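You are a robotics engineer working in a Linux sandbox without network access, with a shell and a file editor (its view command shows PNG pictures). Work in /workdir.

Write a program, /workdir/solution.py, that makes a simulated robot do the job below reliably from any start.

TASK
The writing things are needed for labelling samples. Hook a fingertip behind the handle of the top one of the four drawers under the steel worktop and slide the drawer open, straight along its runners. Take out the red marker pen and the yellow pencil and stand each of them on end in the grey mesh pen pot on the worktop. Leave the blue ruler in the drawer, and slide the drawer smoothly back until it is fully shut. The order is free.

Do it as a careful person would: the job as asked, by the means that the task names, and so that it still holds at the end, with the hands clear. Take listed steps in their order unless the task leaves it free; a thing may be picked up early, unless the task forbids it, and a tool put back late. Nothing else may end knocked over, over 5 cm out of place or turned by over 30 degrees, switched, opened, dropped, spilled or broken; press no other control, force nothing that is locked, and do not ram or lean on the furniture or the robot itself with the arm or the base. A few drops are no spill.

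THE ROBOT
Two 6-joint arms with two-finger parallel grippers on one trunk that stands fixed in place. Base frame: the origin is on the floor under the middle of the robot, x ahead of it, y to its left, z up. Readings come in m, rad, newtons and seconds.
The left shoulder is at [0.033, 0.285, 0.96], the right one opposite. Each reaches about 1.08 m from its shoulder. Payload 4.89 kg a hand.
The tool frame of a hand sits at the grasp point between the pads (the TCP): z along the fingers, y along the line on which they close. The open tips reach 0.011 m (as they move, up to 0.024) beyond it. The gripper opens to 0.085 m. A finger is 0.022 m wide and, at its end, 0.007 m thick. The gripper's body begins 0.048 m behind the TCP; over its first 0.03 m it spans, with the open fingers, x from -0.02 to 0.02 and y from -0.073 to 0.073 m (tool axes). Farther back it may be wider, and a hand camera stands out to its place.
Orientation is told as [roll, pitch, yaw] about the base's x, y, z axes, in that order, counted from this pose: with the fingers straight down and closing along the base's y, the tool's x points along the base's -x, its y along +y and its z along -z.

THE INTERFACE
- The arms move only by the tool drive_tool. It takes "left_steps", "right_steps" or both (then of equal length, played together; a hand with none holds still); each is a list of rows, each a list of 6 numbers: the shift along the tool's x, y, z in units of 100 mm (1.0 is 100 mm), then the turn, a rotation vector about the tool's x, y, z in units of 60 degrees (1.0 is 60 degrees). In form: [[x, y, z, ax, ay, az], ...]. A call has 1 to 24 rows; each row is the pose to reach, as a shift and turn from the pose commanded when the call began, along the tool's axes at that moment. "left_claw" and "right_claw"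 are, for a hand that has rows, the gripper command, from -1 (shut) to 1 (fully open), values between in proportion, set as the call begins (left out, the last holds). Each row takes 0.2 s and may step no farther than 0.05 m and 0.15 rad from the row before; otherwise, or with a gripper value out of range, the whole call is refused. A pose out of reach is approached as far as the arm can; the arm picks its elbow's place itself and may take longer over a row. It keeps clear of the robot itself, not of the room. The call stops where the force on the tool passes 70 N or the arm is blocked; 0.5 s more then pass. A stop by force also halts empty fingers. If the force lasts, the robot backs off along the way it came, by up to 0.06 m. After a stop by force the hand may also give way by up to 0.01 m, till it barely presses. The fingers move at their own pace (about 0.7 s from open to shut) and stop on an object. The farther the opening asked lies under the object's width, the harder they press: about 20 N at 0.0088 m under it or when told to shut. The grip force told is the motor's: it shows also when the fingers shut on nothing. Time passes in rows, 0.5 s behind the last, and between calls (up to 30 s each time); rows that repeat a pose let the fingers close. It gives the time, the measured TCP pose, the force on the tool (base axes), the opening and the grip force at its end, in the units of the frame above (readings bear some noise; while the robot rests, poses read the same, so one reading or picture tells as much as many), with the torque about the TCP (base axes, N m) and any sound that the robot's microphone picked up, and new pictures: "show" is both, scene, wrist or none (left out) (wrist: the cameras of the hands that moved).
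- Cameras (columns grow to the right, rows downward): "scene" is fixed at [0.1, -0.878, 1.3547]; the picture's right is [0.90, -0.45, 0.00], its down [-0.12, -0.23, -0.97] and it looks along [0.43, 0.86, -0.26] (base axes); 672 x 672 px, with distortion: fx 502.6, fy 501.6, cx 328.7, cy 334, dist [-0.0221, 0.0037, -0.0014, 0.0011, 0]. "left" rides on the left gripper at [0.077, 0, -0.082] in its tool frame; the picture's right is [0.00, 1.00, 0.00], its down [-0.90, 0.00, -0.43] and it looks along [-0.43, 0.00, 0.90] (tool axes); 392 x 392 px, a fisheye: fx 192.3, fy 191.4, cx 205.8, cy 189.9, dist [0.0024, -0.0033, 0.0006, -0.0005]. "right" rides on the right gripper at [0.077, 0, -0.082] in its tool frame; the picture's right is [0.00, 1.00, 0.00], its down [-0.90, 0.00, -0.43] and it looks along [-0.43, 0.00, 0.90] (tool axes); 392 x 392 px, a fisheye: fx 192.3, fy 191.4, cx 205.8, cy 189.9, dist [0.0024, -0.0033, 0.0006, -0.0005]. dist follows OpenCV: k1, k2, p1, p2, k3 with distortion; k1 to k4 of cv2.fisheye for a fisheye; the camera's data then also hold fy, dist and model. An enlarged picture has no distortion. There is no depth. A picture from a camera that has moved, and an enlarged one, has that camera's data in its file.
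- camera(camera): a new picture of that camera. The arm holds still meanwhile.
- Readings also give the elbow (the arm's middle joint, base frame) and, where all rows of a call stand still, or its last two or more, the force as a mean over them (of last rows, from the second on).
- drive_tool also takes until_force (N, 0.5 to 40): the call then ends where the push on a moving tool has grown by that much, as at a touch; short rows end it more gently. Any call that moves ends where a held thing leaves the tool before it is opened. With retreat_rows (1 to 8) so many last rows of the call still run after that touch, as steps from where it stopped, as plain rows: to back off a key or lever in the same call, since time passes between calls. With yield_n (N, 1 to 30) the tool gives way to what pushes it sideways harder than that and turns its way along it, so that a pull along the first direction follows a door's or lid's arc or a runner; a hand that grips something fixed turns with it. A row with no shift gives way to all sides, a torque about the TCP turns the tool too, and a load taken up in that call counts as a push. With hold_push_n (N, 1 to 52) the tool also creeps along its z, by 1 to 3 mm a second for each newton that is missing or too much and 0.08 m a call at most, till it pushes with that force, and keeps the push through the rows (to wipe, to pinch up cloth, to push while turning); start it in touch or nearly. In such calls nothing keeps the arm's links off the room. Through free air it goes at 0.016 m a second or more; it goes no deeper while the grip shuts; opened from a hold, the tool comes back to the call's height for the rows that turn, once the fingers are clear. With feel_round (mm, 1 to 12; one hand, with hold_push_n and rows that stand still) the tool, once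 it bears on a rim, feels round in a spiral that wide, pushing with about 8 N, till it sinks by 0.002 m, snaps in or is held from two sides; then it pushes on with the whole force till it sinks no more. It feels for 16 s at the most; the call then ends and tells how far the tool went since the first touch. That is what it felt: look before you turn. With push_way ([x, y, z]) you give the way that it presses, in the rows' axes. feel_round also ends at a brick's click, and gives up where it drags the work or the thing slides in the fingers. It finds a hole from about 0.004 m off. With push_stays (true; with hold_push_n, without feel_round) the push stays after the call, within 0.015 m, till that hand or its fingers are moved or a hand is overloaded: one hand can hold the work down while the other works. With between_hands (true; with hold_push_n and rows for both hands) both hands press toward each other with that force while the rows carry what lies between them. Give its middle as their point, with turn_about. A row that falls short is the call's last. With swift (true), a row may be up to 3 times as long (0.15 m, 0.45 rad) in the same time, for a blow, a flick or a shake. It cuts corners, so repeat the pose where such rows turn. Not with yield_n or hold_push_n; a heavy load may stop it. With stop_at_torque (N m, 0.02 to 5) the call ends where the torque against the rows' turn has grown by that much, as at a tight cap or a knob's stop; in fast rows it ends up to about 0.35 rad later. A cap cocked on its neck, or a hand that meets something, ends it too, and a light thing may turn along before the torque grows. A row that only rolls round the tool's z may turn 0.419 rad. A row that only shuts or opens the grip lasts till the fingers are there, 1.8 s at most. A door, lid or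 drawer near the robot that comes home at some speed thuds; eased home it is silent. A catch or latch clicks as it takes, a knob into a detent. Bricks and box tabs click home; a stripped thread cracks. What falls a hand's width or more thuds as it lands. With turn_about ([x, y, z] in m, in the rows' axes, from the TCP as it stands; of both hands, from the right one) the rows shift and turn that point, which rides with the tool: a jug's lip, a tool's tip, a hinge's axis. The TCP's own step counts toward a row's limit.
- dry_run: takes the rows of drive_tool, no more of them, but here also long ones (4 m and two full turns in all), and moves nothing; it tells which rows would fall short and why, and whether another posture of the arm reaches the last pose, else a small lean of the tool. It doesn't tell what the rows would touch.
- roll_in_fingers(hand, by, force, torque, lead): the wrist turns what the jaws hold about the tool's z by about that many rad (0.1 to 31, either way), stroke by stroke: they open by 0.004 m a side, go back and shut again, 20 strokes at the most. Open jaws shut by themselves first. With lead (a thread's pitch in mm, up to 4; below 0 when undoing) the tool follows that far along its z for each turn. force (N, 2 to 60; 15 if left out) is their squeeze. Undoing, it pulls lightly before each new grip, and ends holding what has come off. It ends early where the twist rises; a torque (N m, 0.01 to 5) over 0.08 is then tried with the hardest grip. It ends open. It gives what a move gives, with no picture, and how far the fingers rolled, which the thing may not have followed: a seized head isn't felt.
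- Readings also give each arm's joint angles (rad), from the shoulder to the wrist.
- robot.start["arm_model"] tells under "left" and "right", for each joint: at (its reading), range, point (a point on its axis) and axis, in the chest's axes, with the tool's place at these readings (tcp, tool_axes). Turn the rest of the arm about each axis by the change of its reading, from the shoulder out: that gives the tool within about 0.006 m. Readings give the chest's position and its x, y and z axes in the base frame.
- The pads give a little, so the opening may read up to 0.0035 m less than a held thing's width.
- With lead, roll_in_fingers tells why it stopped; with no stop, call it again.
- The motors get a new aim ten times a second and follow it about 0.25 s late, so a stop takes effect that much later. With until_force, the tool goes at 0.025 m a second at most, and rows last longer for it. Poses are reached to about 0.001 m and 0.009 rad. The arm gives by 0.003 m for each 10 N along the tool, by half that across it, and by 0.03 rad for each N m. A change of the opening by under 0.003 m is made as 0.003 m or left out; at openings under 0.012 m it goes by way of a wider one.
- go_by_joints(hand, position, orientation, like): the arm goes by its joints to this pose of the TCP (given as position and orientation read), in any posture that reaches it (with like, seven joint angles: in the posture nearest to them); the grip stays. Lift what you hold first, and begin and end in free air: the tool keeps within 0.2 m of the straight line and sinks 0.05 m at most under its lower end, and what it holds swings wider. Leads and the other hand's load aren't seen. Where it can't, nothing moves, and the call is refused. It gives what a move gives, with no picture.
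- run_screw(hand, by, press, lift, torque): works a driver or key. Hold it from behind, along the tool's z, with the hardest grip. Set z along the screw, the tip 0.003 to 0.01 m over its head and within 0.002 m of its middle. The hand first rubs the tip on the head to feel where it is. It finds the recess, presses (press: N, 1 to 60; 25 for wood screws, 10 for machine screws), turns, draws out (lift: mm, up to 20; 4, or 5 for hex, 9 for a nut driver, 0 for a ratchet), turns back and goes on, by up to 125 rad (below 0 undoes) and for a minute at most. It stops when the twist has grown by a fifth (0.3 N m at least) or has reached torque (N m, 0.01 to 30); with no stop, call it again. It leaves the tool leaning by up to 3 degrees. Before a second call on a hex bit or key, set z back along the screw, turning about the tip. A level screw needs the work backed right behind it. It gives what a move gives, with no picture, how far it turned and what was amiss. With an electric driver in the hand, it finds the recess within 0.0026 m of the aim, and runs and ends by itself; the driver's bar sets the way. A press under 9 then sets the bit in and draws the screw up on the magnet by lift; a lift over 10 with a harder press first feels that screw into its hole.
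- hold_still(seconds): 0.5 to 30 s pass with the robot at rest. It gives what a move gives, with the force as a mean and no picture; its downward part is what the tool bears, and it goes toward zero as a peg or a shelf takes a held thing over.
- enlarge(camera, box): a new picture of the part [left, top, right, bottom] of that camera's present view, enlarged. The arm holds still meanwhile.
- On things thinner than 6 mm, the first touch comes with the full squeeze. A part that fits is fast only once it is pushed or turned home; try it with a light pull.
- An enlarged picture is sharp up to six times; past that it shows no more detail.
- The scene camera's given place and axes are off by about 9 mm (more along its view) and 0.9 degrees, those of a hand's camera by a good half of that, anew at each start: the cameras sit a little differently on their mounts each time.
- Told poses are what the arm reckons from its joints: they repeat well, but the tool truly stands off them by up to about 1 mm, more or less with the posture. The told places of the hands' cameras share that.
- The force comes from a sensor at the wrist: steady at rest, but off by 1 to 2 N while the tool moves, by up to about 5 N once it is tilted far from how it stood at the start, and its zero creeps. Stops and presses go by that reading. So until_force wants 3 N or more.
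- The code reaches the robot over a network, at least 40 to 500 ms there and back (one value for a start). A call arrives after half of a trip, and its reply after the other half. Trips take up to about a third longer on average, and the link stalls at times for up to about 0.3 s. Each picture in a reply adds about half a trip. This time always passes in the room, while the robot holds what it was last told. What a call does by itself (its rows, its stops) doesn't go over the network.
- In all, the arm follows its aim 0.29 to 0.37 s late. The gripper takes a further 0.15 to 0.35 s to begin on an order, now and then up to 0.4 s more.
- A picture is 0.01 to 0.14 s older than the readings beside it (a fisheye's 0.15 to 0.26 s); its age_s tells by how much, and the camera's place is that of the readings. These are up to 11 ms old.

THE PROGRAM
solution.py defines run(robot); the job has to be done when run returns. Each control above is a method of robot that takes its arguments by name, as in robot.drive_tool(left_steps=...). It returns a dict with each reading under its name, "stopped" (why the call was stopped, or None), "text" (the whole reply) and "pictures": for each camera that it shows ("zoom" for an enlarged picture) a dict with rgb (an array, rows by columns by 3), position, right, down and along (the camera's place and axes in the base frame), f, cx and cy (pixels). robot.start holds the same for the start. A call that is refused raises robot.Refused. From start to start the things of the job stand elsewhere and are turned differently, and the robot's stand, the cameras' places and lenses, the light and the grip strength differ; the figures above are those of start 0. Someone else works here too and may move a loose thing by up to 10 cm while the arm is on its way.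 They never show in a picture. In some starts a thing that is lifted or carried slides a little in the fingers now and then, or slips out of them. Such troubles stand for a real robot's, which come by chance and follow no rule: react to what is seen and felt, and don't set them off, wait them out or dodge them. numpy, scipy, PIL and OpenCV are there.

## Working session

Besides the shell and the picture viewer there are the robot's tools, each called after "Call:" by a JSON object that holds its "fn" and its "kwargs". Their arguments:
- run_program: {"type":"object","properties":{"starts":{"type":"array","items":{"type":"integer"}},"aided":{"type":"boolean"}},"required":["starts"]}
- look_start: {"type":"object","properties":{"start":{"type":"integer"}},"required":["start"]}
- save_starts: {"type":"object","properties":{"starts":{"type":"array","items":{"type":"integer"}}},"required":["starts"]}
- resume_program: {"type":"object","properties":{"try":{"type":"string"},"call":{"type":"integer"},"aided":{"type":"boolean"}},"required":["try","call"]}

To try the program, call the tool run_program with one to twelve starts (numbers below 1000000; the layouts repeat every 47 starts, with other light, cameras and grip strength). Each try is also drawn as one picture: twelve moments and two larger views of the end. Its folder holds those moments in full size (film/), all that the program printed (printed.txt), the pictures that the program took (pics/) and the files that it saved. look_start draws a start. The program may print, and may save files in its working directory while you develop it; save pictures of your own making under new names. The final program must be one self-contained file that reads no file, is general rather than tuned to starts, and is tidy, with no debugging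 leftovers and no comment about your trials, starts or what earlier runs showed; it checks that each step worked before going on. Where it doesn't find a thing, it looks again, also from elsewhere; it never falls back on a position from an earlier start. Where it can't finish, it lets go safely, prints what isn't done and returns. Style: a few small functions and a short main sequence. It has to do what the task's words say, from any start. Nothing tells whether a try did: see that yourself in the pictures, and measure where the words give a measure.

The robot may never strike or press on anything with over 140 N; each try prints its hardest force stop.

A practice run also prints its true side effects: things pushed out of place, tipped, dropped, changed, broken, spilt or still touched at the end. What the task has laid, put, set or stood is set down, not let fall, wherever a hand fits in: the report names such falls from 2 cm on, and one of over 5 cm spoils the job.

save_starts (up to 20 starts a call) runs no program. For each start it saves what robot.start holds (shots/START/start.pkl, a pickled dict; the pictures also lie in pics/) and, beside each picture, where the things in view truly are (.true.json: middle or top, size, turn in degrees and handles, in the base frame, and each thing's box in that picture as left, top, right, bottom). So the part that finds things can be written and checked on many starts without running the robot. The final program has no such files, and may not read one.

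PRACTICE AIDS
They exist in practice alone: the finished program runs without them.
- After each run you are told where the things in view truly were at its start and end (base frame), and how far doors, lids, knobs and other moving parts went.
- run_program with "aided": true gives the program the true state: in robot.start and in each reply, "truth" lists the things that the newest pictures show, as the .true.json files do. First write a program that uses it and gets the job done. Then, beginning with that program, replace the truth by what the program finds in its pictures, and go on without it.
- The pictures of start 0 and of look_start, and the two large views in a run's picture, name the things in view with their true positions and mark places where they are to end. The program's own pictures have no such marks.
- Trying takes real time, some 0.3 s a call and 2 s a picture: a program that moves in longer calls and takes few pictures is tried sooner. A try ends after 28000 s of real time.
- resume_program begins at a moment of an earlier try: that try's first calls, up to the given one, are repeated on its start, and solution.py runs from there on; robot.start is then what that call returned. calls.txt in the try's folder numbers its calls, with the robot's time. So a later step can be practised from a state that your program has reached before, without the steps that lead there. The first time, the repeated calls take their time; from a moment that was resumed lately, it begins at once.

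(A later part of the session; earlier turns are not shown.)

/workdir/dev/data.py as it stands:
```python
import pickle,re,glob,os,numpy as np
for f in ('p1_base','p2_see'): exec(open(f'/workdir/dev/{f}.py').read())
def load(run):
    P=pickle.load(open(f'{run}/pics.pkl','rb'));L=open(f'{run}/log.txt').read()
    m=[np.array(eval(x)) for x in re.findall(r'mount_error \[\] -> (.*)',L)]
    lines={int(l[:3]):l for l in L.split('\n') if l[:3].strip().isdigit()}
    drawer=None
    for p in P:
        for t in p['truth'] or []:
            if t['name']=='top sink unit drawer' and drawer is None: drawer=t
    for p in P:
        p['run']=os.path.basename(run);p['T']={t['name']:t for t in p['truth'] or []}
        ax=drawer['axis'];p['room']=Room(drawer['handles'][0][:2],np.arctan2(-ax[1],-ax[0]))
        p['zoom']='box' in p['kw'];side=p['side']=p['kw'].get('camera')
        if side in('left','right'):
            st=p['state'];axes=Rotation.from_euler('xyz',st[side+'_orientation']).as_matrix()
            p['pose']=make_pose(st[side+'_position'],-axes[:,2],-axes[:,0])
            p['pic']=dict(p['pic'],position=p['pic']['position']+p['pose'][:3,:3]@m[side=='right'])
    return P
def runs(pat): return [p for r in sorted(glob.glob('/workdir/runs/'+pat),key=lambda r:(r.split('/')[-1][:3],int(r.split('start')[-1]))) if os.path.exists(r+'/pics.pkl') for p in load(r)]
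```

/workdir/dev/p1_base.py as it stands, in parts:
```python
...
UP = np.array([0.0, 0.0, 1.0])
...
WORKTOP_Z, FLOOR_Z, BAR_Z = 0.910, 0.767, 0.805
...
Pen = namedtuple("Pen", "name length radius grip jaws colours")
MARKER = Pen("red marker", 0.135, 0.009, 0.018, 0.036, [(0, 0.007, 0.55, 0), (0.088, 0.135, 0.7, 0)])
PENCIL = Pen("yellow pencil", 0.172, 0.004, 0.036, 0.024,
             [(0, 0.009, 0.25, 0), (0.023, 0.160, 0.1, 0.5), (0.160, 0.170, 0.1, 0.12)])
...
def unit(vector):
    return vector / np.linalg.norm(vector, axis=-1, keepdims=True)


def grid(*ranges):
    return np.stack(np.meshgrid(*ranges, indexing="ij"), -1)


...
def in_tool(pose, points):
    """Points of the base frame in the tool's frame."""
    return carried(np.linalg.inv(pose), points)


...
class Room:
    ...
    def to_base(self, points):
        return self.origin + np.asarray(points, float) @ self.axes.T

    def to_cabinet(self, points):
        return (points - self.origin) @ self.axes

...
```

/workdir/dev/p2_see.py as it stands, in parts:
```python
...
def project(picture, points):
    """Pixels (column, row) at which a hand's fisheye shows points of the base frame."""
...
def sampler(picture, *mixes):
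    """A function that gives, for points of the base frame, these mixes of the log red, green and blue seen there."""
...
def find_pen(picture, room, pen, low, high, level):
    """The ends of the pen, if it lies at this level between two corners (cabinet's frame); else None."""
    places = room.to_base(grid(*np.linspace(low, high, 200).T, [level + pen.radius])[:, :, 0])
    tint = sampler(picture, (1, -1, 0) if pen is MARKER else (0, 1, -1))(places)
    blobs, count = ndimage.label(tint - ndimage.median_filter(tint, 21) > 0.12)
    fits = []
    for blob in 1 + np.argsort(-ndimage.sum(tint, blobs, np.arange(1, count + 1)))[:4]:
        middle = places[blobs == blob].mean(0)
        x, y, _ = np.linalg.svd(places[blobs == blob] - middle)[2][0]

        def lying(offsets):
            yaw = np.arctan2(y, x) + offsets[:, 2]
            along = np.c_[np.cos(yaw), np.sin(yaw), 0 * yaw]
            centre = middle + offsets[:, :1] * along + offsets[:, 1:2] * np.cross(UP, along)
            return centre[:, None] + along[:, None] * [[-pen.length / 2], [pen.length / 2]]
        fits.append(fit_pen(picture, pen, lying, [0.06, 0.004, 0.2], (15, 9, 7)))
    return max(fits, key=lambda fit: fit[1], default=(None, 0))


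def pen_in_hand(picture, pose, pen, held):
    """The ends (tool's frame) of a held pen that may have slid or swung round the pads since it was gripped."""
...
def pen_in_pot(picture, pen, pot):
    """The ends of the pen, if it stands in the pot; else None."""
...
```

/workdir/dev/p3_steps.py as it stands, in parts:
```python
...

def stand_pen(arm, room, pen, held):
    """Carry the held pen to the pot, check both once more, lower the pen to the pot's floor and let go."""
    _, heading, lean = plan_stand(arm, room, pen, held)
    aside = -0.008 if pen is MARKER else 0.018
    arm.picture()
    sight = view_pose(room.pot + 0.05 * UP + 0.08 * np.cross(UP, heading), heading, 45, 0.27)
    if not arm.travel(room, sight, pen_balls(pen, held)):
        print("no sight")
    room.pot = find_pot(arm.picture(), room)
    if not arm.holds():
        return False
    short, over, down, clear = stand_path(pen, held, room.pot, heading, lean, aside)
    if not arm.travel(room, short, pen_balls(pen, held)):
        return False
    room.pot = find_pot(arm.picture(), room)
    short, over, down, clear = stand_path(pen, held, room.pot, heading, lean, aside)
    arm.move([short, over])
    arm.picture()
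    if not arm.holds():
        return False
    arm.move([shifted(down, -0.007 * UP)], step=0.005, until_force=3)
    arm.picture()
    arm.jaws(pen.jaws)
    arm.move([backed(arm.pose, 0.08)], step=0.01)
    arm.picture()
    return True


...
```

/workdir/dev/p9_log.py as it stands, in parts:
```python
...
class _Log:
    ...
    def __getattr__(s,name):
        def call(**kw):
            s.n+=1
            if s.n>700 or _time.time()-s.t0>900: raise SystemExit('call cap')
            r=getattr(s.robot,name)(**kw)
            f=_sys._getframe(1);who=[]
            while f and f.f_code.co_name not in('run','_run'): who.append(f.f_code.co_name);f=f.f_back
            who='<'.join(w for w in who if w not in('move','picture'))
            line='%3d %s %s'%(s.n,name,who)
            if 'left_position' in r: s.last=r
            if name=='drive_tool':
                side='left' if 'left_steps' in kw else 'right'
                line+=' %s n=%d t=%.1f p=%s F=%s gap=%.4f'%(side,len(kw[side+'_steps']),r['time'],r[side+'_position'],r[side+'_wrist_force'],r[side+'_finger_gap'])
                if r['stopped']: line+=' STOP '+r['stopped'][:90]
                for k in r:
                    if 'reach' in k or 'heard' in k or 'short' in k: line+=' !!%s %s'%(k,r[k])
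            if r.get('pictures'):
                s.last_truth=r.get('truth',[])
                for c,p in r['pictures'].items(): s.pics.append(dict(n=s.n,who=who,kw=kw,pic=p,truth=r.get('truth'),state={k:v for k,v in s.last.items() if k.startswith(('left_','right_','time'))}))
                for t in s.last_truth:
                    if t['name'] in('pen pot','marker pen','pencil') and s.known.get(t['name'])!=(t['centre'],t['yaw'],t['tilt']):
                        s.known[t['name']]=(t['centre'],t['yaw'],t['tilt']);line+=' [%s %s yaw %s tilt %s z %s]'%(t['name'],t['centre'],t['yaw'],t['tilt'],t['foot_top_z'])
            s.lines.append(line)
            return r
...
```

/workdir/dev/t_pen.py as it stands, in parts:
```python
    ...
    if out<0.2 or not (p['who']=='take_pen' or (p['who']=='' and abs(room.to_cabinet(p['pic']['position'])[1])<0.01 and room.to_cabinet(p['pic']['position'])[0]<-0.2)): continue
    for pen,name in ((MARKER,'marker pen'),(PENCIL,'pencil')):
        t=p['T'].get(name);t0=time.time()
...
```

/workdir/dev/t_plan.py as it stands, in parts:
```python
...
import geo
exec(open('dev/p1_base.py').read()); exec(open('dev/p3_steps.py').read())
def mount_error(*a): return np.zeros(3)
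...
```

```bash
cd /workdir; python3 - <<'E'
s=open('dev/p1_base.py').read()
s=s.replace("[(0, 0.007, 0.55, 0), (0.088","[(0, 0.007, 1.1, 0), (0.088")
open('dev/p1_base.py','w').write(s)
s=open('dev/p2_see.py').read()
s=s.replace('''    for blob in 1 + np.argsort(-ndimage.sum(tint, blobs, np.arange(1, count + 1)))[:4]:
        middle = places[blobs == blob].mean(0)
        x, y, _ = np.linalg.svd(places[blobs == blob] - middle)[2][0]
''','''    strongest = 1 + np.argsort(-ndimage.sum(tint, blobs, np.arange(1, count + 1)))[:4]
    for blob, shift in itertools.product(strongest, (-0.035, 0.035)):
        middle = places[blobs == blob].mean(0)
        x, y, _ = np.linalg.svd(places[blobs == blob] - middle, full_matrices=False)[2][0]
''').replace("centre = middle + offsets[:, :1] * along","centre = middle + (shift + offsets[:, :1]) * along").replace("[0.06, 0.004, 0.2], (15, 9, 7)","[0.035, 0.003, 0.15], (11, 7, 7)")
open('dev/p2_see.py','w').write(s)
E
cat > dev/t_hand.py <<'E'
import sys,time;sys.path.insert(0,'/workdir/dev')
from data import *
np.set_printoptions(linewidth=250,precision=1,suppress=True)
D=runs(sys.argv[1]);last=None
for p in D:
    if p['zoom'] or p['side']=='scene': continue
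    if p['run']!=last: print();print(p['run'][4:],end=': ');last=p['run'];L=open('/workdir/runs/'+last+'/log.txt').read()
    gap=p['state'][p['side']+'_finger_gap']
    if p['who'].startswith('stand_pen') and 0.003<gap<0.022 and p['pose'][2,3]>0.98:
        before=L[:L.index('\n%3d '%p['n'])];nm,held=re.findall(r"take_pen \['(.*)'\] -> (\[\[.*)",before)[-1];held=np.array(eval(held))
        pen,name=(MARKER,'marker pen') if 'marker' in nm else (PENCIL,'pencil');t=p['T'].get(name)
        if t is None or (t['centre'][2]<1.02 and p['pose'][2,2]>-0.6): continue
        e,sc=pen_in_hand(p['pic'],p['pose'],pen,held);c=in_tool(p['pose'],np.array([t['centre']]))[0];al=unit(e[1]-e[0]);d=(e.mean(0)-c)*1000
        pit=lambda e:np.degrees(np.arctan2(*(e[1]-e[0])[[2,0]]))
        print('%d%s:%.0f,%.0f(%+.0f)/%.2f'%(p['n'],name[0],d@al,d@np.cross(al,[0,1,0]),pit(e)-pit(held),sc),end=' ')
E
cat > dev/t_pot.py <<'E'
import sys,time;sys.path.insert(0,'/workdir/dev')
from data import *
D=runs(sys.argv[1]);last=None
for p in D:
    if p['zoom'] or p['side']=='scene' or 'pen pot' not in p['T']: continue
    if p['run']!=last: print();print(p['run'][4:],end=': ');last=p['run']
    c=np.array(p['T']['pen pot']['centre']);c[2]=WORKTOP_Z
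    px=project(p['pic'],c)
    if np.linalg.norm(p['pic']['position']-c)>0.35 or np.hypot(px[0]-200,px[1]-190)>120 or p['pose'][2,2]>-0.6: continue
    for pen,name in ((MARKER,'marker pen'),(PENCIL,'pencil')):
        t=p['T'].get(name);e,sc=pen_in_pot(p['pic'],pen,c)
        if t is not None and np.linalg.norm(t['centre']-c)<0.1 and t['centre'][2]>0.95:
            d=(e.mean(0)-t['centre'])*1000;h=unit((c-p['pic']['position'])*[1,1,0]);print('%d%s:%.0f,%.0f/%.2f'%(p['n'],name[0],d@h,d@np.cross(UP,h),sc),end=' ')
        else: print('(%s%.2f)'%(name[0],sc),end=' ')
E
time python3 dev/t_hand.py '011_*' & time python3 dev/t_pot.py '011_*' > /tmp/o; wait; cat /tmp/o
```

```text
start1: 29m:-1,-3(-3)/0.92 31m:-2,-3(-3)/0.92 33m:-1,-3(-3)/0.94 35m:-2,-2(-2)/0.94 57p:1,1(+1)/0.95 60p:-1,0(+1)/0.94 62p:0,1(+1)/0.94 64p:0,0(+1)/0.93 
start2: 24m:-3,-4(-3)/0.89 26m:-4,-3(-4)/0.84 28m:-4,-4(-2)/0.89 30m:-3,-2(-0)/0.89 49p:19,19(+21)/0.95 51p:32,35(+45)/0.89 53p:30,49(+79)/0.95 55p:32,50(+80)/0.95 
start3: 25m:-2,-3(-4)/0.93 27m:-3,-4(-5)/0.90 29m:-3,-4(-5)/0.92 31m:-3,-4(-5)/0.92 61p:23,21(+25)/0.96 63p:22,22(+25)/0.96 65p:-4,-7(-8)/0.93 67p:-8,-11(-13)/0.91 
start4: 25m:-1,-3(-2)/0.93 28m:-1,-2(-2)/0.92 30m:-1,-3(-1)/0.93 32m:-1,-2(-0)/0.93 73p:21,19(+21)/0.95 75p:22,19(+22)/0.95 77p:-5,-7(-9)/0.94 79p:-5,-8(-9)/0.94 
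start5: 28m:-7,10(+96)/0.81 30m:-5,10(+96)/0.79 32m:-5,11(+96)/0.80 34m:-5,12(+97)/0.80 52p:17,12(+14)/0.94 54p:1,0(+0)/0.95 56p:1,2(+1)/0.93 58p:1,1(+1)/0.94 
start6: 26m:-0,-3(-3)/0.93 28m:-1,-2(-2)/0.91 30m:-1,-2(-2)/0.91 32m:-0,-2(-2)/0.91 62p:18,18(+19)/0.95 64p:83,51(+99)/0.93 66p:-0,1(+1)/0.93 68p:-0,1(+1)/0.93 
start7: 26m:-3,-4(-3)/0.89 29m:-3,-4(-4)/0.88 31m:-3,-4(-3)/0.90 33m:-3,-4(-3)/0.89 52p:18,12(+13)/0.96 55p:19,12(+13)/0.95 57p:-4,-2(-2)/0.95 59p:-2,-1(-1)/0.95 
start8: 41m:-2,-3(-3)/0.90 43m:-2,-1(-3)/0.86 45m:-3,-2(-3)/0.88 47m:-3,-3(-3)/0.89 65p:21,11(+12)/0.96 67p:25,13(+14)/0.92 69p:1,2(+2)/0.94 71p:0,2(+2)/0.95 
start9: 29m:-3,-5(-5)/0.89 31m:-2,-4(-3)/0.87 33m:-3,-4(-4)/0.89 35m:-3,-4(-3)/0.90 56p:22,9(+11)/0.96 59p:23,9(+12)/0.94 61p:-1,0(+1)/0.95 63p:-0,0(+1)/0.95 
start10: 36m:-2,-3(-2)/0.91 39m:-3,-3(-3)/0.90 41m:-3,-2(-2)/0.92 43m:-4,-3(-2)/0.93 61p:34,38(+52)/0.95 63p:62,49(+83)/0.93 65p:22,13(+14)/0.94 67p:21,12(+14)/0.94 
start11: 
start12: 26m:-2,-4(-5)/0.93 29m:-2,-5(-5)/0.90 31m:-2,-5(-5)/0.92 33m:-2,-5(-5)/0.92 
start1: (m0.04) (p0.07) 44m:2,1/0.85 (p0.18) 60m:1,-0/0.85 (p0.15) 73m:7,6/0.81 73p:3,-5/0.86 
start2: (m0.05) (p0.06) 37m:2,-1/0.73 (p0.20) 51m:4,-1/0.82 (p0.17) 62m:-30,-13/0.62 62p:3,2/0.92 
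start3: (m0.03) (p0.04) 38m:3,-1/0.85 (p0.20) 63m:2,1/0.86 (p0.14) 74m:1,0/0.76 74p:10,0/0.87 
start4: (m0.03) (p0.08) 39m:1,-2/0.86 (p0.22) 75m:1,0/0.88 (p0.13) 86m:1,-0/0.81 86p:6,-3/0.82 
start5: (m0.06) (p0.09) (m0.10) (p0.17) (m0.56) (p0.08) (m0.17) 65p:13,-7/0.94 
start6: (m0.07) (p0.09) 39m:0,1/0.84 (p0.16) 64m:-1,-0/0.85 (p0.13) 75m:-1,2/0.59 75p:10,2/0.88 
start7: (m0.05) (p0.06) 40m:4,-2/0.71 (p0.18) 55m:3,-1/0.79 (p0.16) 66m:3,0/0.55 66p:4,-1/0.84 
start8: (m0.04) (p0.04) 54m:2,-1/0.76 (p0.16) 67m:2,1/0.83 (p0.17) 78m:-24,-1/0.60 78p:3,-0/0.87 
start9: (m0.04) (p0.06) 42m:2,-2/0.71 (p0.24) 59m:3,-2/0.85 (p0.18) 70m:-33,-13/0.59 70p:1,-1/0.93 
start10: (m0.04) (p0.07) 50m:5,3/0.85 (p0.18) 63m:2,3/0.87 (p0.14) 74m:5,3/0.81 74p:-13,0/0.85 
start11: 
start12: (m0.04) (p0.07) 40m:-0,2/0.86 (p0.13) 
real	0m34.186s
user	0m31.263s
sys	0m2.823s

real	0m42.938s
user	0m40.462s
sys	0m3.417s
```

```bash
cd /workdir; cat > /tmp/t.py <<'E'
import sys,time;sys.path.insert(0,'/workdir/dev')
from data import *
from PIL import Image
D=runs('011_*');seen=set();tiles=[]
for p in D:
    if p['zoom'] or p['side']=='scene' or 'top sink unit drawer' not in p['T']: continue
    room=p['room'];out=p['T']['top sink unit drawer']['now'];c=room.to_cabinet(p['pic']['position'])
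    if out>0.2 and p['who']=='' and abs(c[1])<0.01 and c[0]<-0.2 and p['run'] not in seen:
        seen.add(p['run']);L=sampler(p['pic'],(0.5,0.5,0));us=np.arange(0.015,0.1,0.004)
        v=np.median(L(room.to_base(grid(us-out,np.linspace(-0.2,0.2,21),[0.876])[:,:,0])),1)
        print(p['run'][4:],'%.3f'%out,np.round(c,2),' '.join('%3.0f'%(100*(x-v[8])) for x in v));tiles.append(p['pic']['rgb'])
print(us)
Image.fromarray(np.vstack([np.hstack(tiles[i:i+4]) for i in (0,4,8)])).resize((1200,900)).save('/tmp/m.png')
E
python3 /tmp/t.py
```

```text
start1 0.462 [-0.28 -0.    1.15] -22 -23 -23 -24 -25 -25 -25  -3   0   0  -0 -17 -31 -34 -42 -10  -2 -23 -29 -28 -27 -33
start2 0.462 [-0.28  0.    1.15]  -9  -9 -10 -11 -12 -13 -13  -0   0   0  -3 -31 -38 -44 -43  -9 -11 -36 -37 -36 -37 -46
start3 0.461 [-0.29 -0.    1.16] -54 -54 -53 -54 -52 -51 -49  -4   0   0  -0 -25 -36 -44 -50 -11 -10 -35 -37 -35 -39 -59
start4 0.462 [-0.28  0.    1.15] -13 -13 -13 -13 -13 -13 -13  -2   0   0  -0 -18 -27 -31 -36  -3  -1 -22 -25 -26 -26 -35
start5 0.441 [-0.28 -0.    1.15] -58 -58 -59 -49 -51 -68  -5   0   0   0 -27 -35 -45 -45  -9 -16 -36 -34 -38 -55 -60 -27
start6 0.462 [-0.28 -0.    1.15] -18 -19 -19 -19 -19 -19 -10  -5   0   2 -10 -28 -31 -40 -21   0 -12 -28 -27 -26 -29 -49
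start7 0.442 [-0.28 -0.    1.15] -66 -64 -63 -61 -57 -63 -41  -0   0  -1  -8 -36 -43 -54 -25 -11 -31 -39 -38 -42 -65 -53
start8 0.443 [-0.28  0.    1.15] -70 -65 -64 -56 -53 -63 -30   0   0  -0  -7 -35 -38 -55 -20  -6 -29 -34 -33 -35 -60 -55
start9 0.462 [-0.28  0.    1.16]  -3  -5  -6  -8  -9 -10 -11  -0   0  -0  -4 -30 -33 -41 -29  -2 -12 -31 -31 -30 -33 -50
start10 0.451 [-0.28 -0.    1.16] -66 -63 -63 -60 -56 -63 -17  -0   0  -1 -16 -35 -42 -46 -16  -8 -31 -35 -34 -38 -56 -51
start11 0.351 [-0.28  0.    1.14] -55 -54 -64 -66 -63 -61 -52  -4   0  -0  -0 -27 -45 -19 -42 -62 -53 -29 -19 -15 -13 -12
start12 0.461 [-0.28  0.    1.15]  -8  -8  -8  -8  -8  -8  -0  -0   0  -9 -37 -39 -48 -36  -8 -16 -38 -37 -36 -39 -56 -55
[0.015 0.019 0.023 0.027 0.031 0.035 0.039 0.043 0.047 0.051 0.055 0.059
 0.063 0.067 0.071 0.075 0.079 0.083 0.087 0.091 0.095 0.099]
```

View /tmp/m.png

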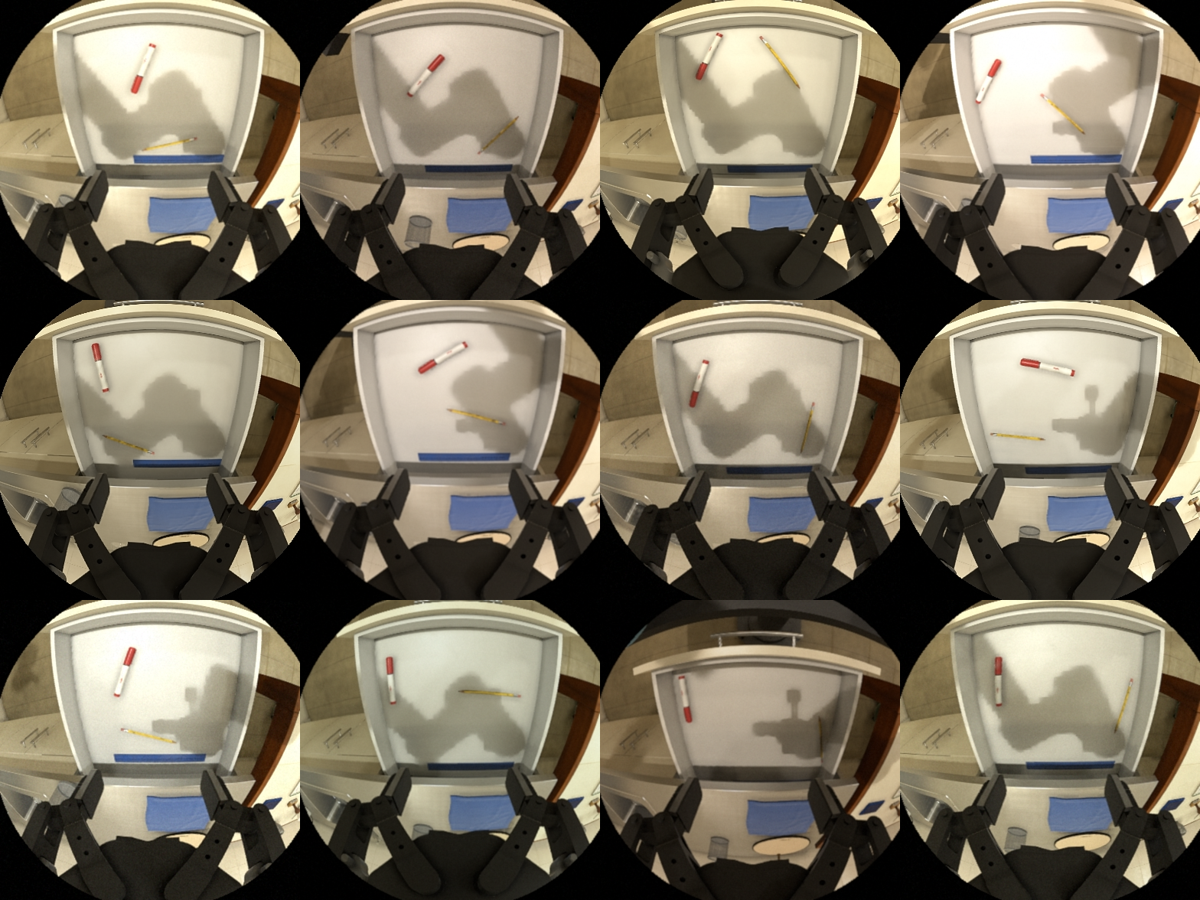

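```bash
cd /workdir; for i in 1 2 3 4 5 6 7 8 9 10 11 12; do grep "drive_tool pull_drawer" runs/011_start$i/log.txt | sed 's/.*n=\([0-9]*\).*F=\(\[[^]]*\]\).*/\1\2/' | tr '\n' ' '; echo; done; grep -h "shut_drawer" runs/011_start11/log.txt | cut -c1-150
```

```text
2[-1.1, -1.2, -1.6] 8[-0.9, -0.9, -1.4] 24[5.0, -1.0, 3.7] 8[-0.3, -0.3, -0.8] 
2[1.3, -0.7, 3.1] 8[1.5, -0.6, 2.7] 24[4.2, -5.2, 6.5] 8[1.1, -1.1, 0.4] 
2[1.8, 2.3, 0.6] 8[1.6, 2.3, 0.4] 24[6.4, 1.4, 5.8] 8[0.7, 1.2, 0.5] 
2[-0.7, -0.6, 0.4] 8[-0.8, -0.9, 0.2] 24[3.7, -4.6, 5.1] 8[-0.1, -0.7, -0.4] 
2[0.3, 0.3, 1.0] 8[0.6, 0.3, 1.0] 24[5.2, -0.2, 5.6] 8[0.0, 0.4, 0.0] 
2[2.3, 2.4, 0.8] 8[2.8, 2.3, 0.1] 24[5.8, -2.3, 4.9] 8[1.4, 0.8, 0.2] 
2[-3.2, -2.3, 3.2] 8[-3.3, -2.1, 3.9] 24[5.1, -0.1, 6.4] 8[-1.3, -0.8, 1.3] 
2[-1.2, 0.1, -1.8] 8[-1.0, 0.7, -1.6] 24[5.0, 1.1, 4.5] 8[-0.7, 0.1, -0.6] 
2[0.5, 0.8, 2.2] 8[0.1, 0.6, 2.1] 24[5.2, 0.9, 5.2] 8[0.4, 0.0, 0.9] 
2[0.0, -1.1, 0.4] 8[-0.1, -1.1, 0.5] 24[5.9, -1.5, 6.6] 8[0.2, -0.3, -1.2] 2[0.3, -0.6, 0.3] 8[-0.3, -0.4, 0.3] 24[6.0, -0.6, -0.7] 8[-0.6, -0.4, 0.0] 
2[2.1, 0.3, -1.8] 8[2.6, -0.6, -1.7] 24[6.5, 0.9, 3.4] 8[1.3, 0.4, -1.6] 2[0.8, 0.2, -0.7] 8[1.3, 0.3, -0.6] 24[6.1, 1.0, -0.9] 8[1.7, -0.3, -1.6] 
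2[-0.2, -0.3, -0.6] 8[-1.0, -0.3, -0.6] 24[5.6, 0.0, 5.1] 8[0.1, -0.3, -0.7] 
 30 drive_tool travel<shut_drawer left n=10 t=71.9 p=[0.1607, -0.0859, 0.9173] F=[1.1, 0.3, -0.7] gap=0.0000
 31 drive_tool shut_drawer left n=6 t=73.8 p=[0.1954, -0.0856, 0.8093] F=[1.2, 0.0, -0.7] gap=0.0000
 32 drive_tool shut_drawer left n=24 t=79.4 p=[0.5344, -0.0862, 0.8046] F=[-2.9, -1.3, -1.2] gap=0.0000
 33 drive_tool shut_drawer left n=19 t=83.3 p=[0.561, -0.0859, 0.8032] F=[0.9, 0.3, -2.4] gap=0.0000 STOP stopped in row 17 (left hand): the force on 
 34 drive_tool shut_drawer left n=6 t=85.2 p=[0.4392, -0.0862, 0.9197] F=[1.4, -0.3, -1.4] gap=0.0000
      # shut_drawer [] -> True
```

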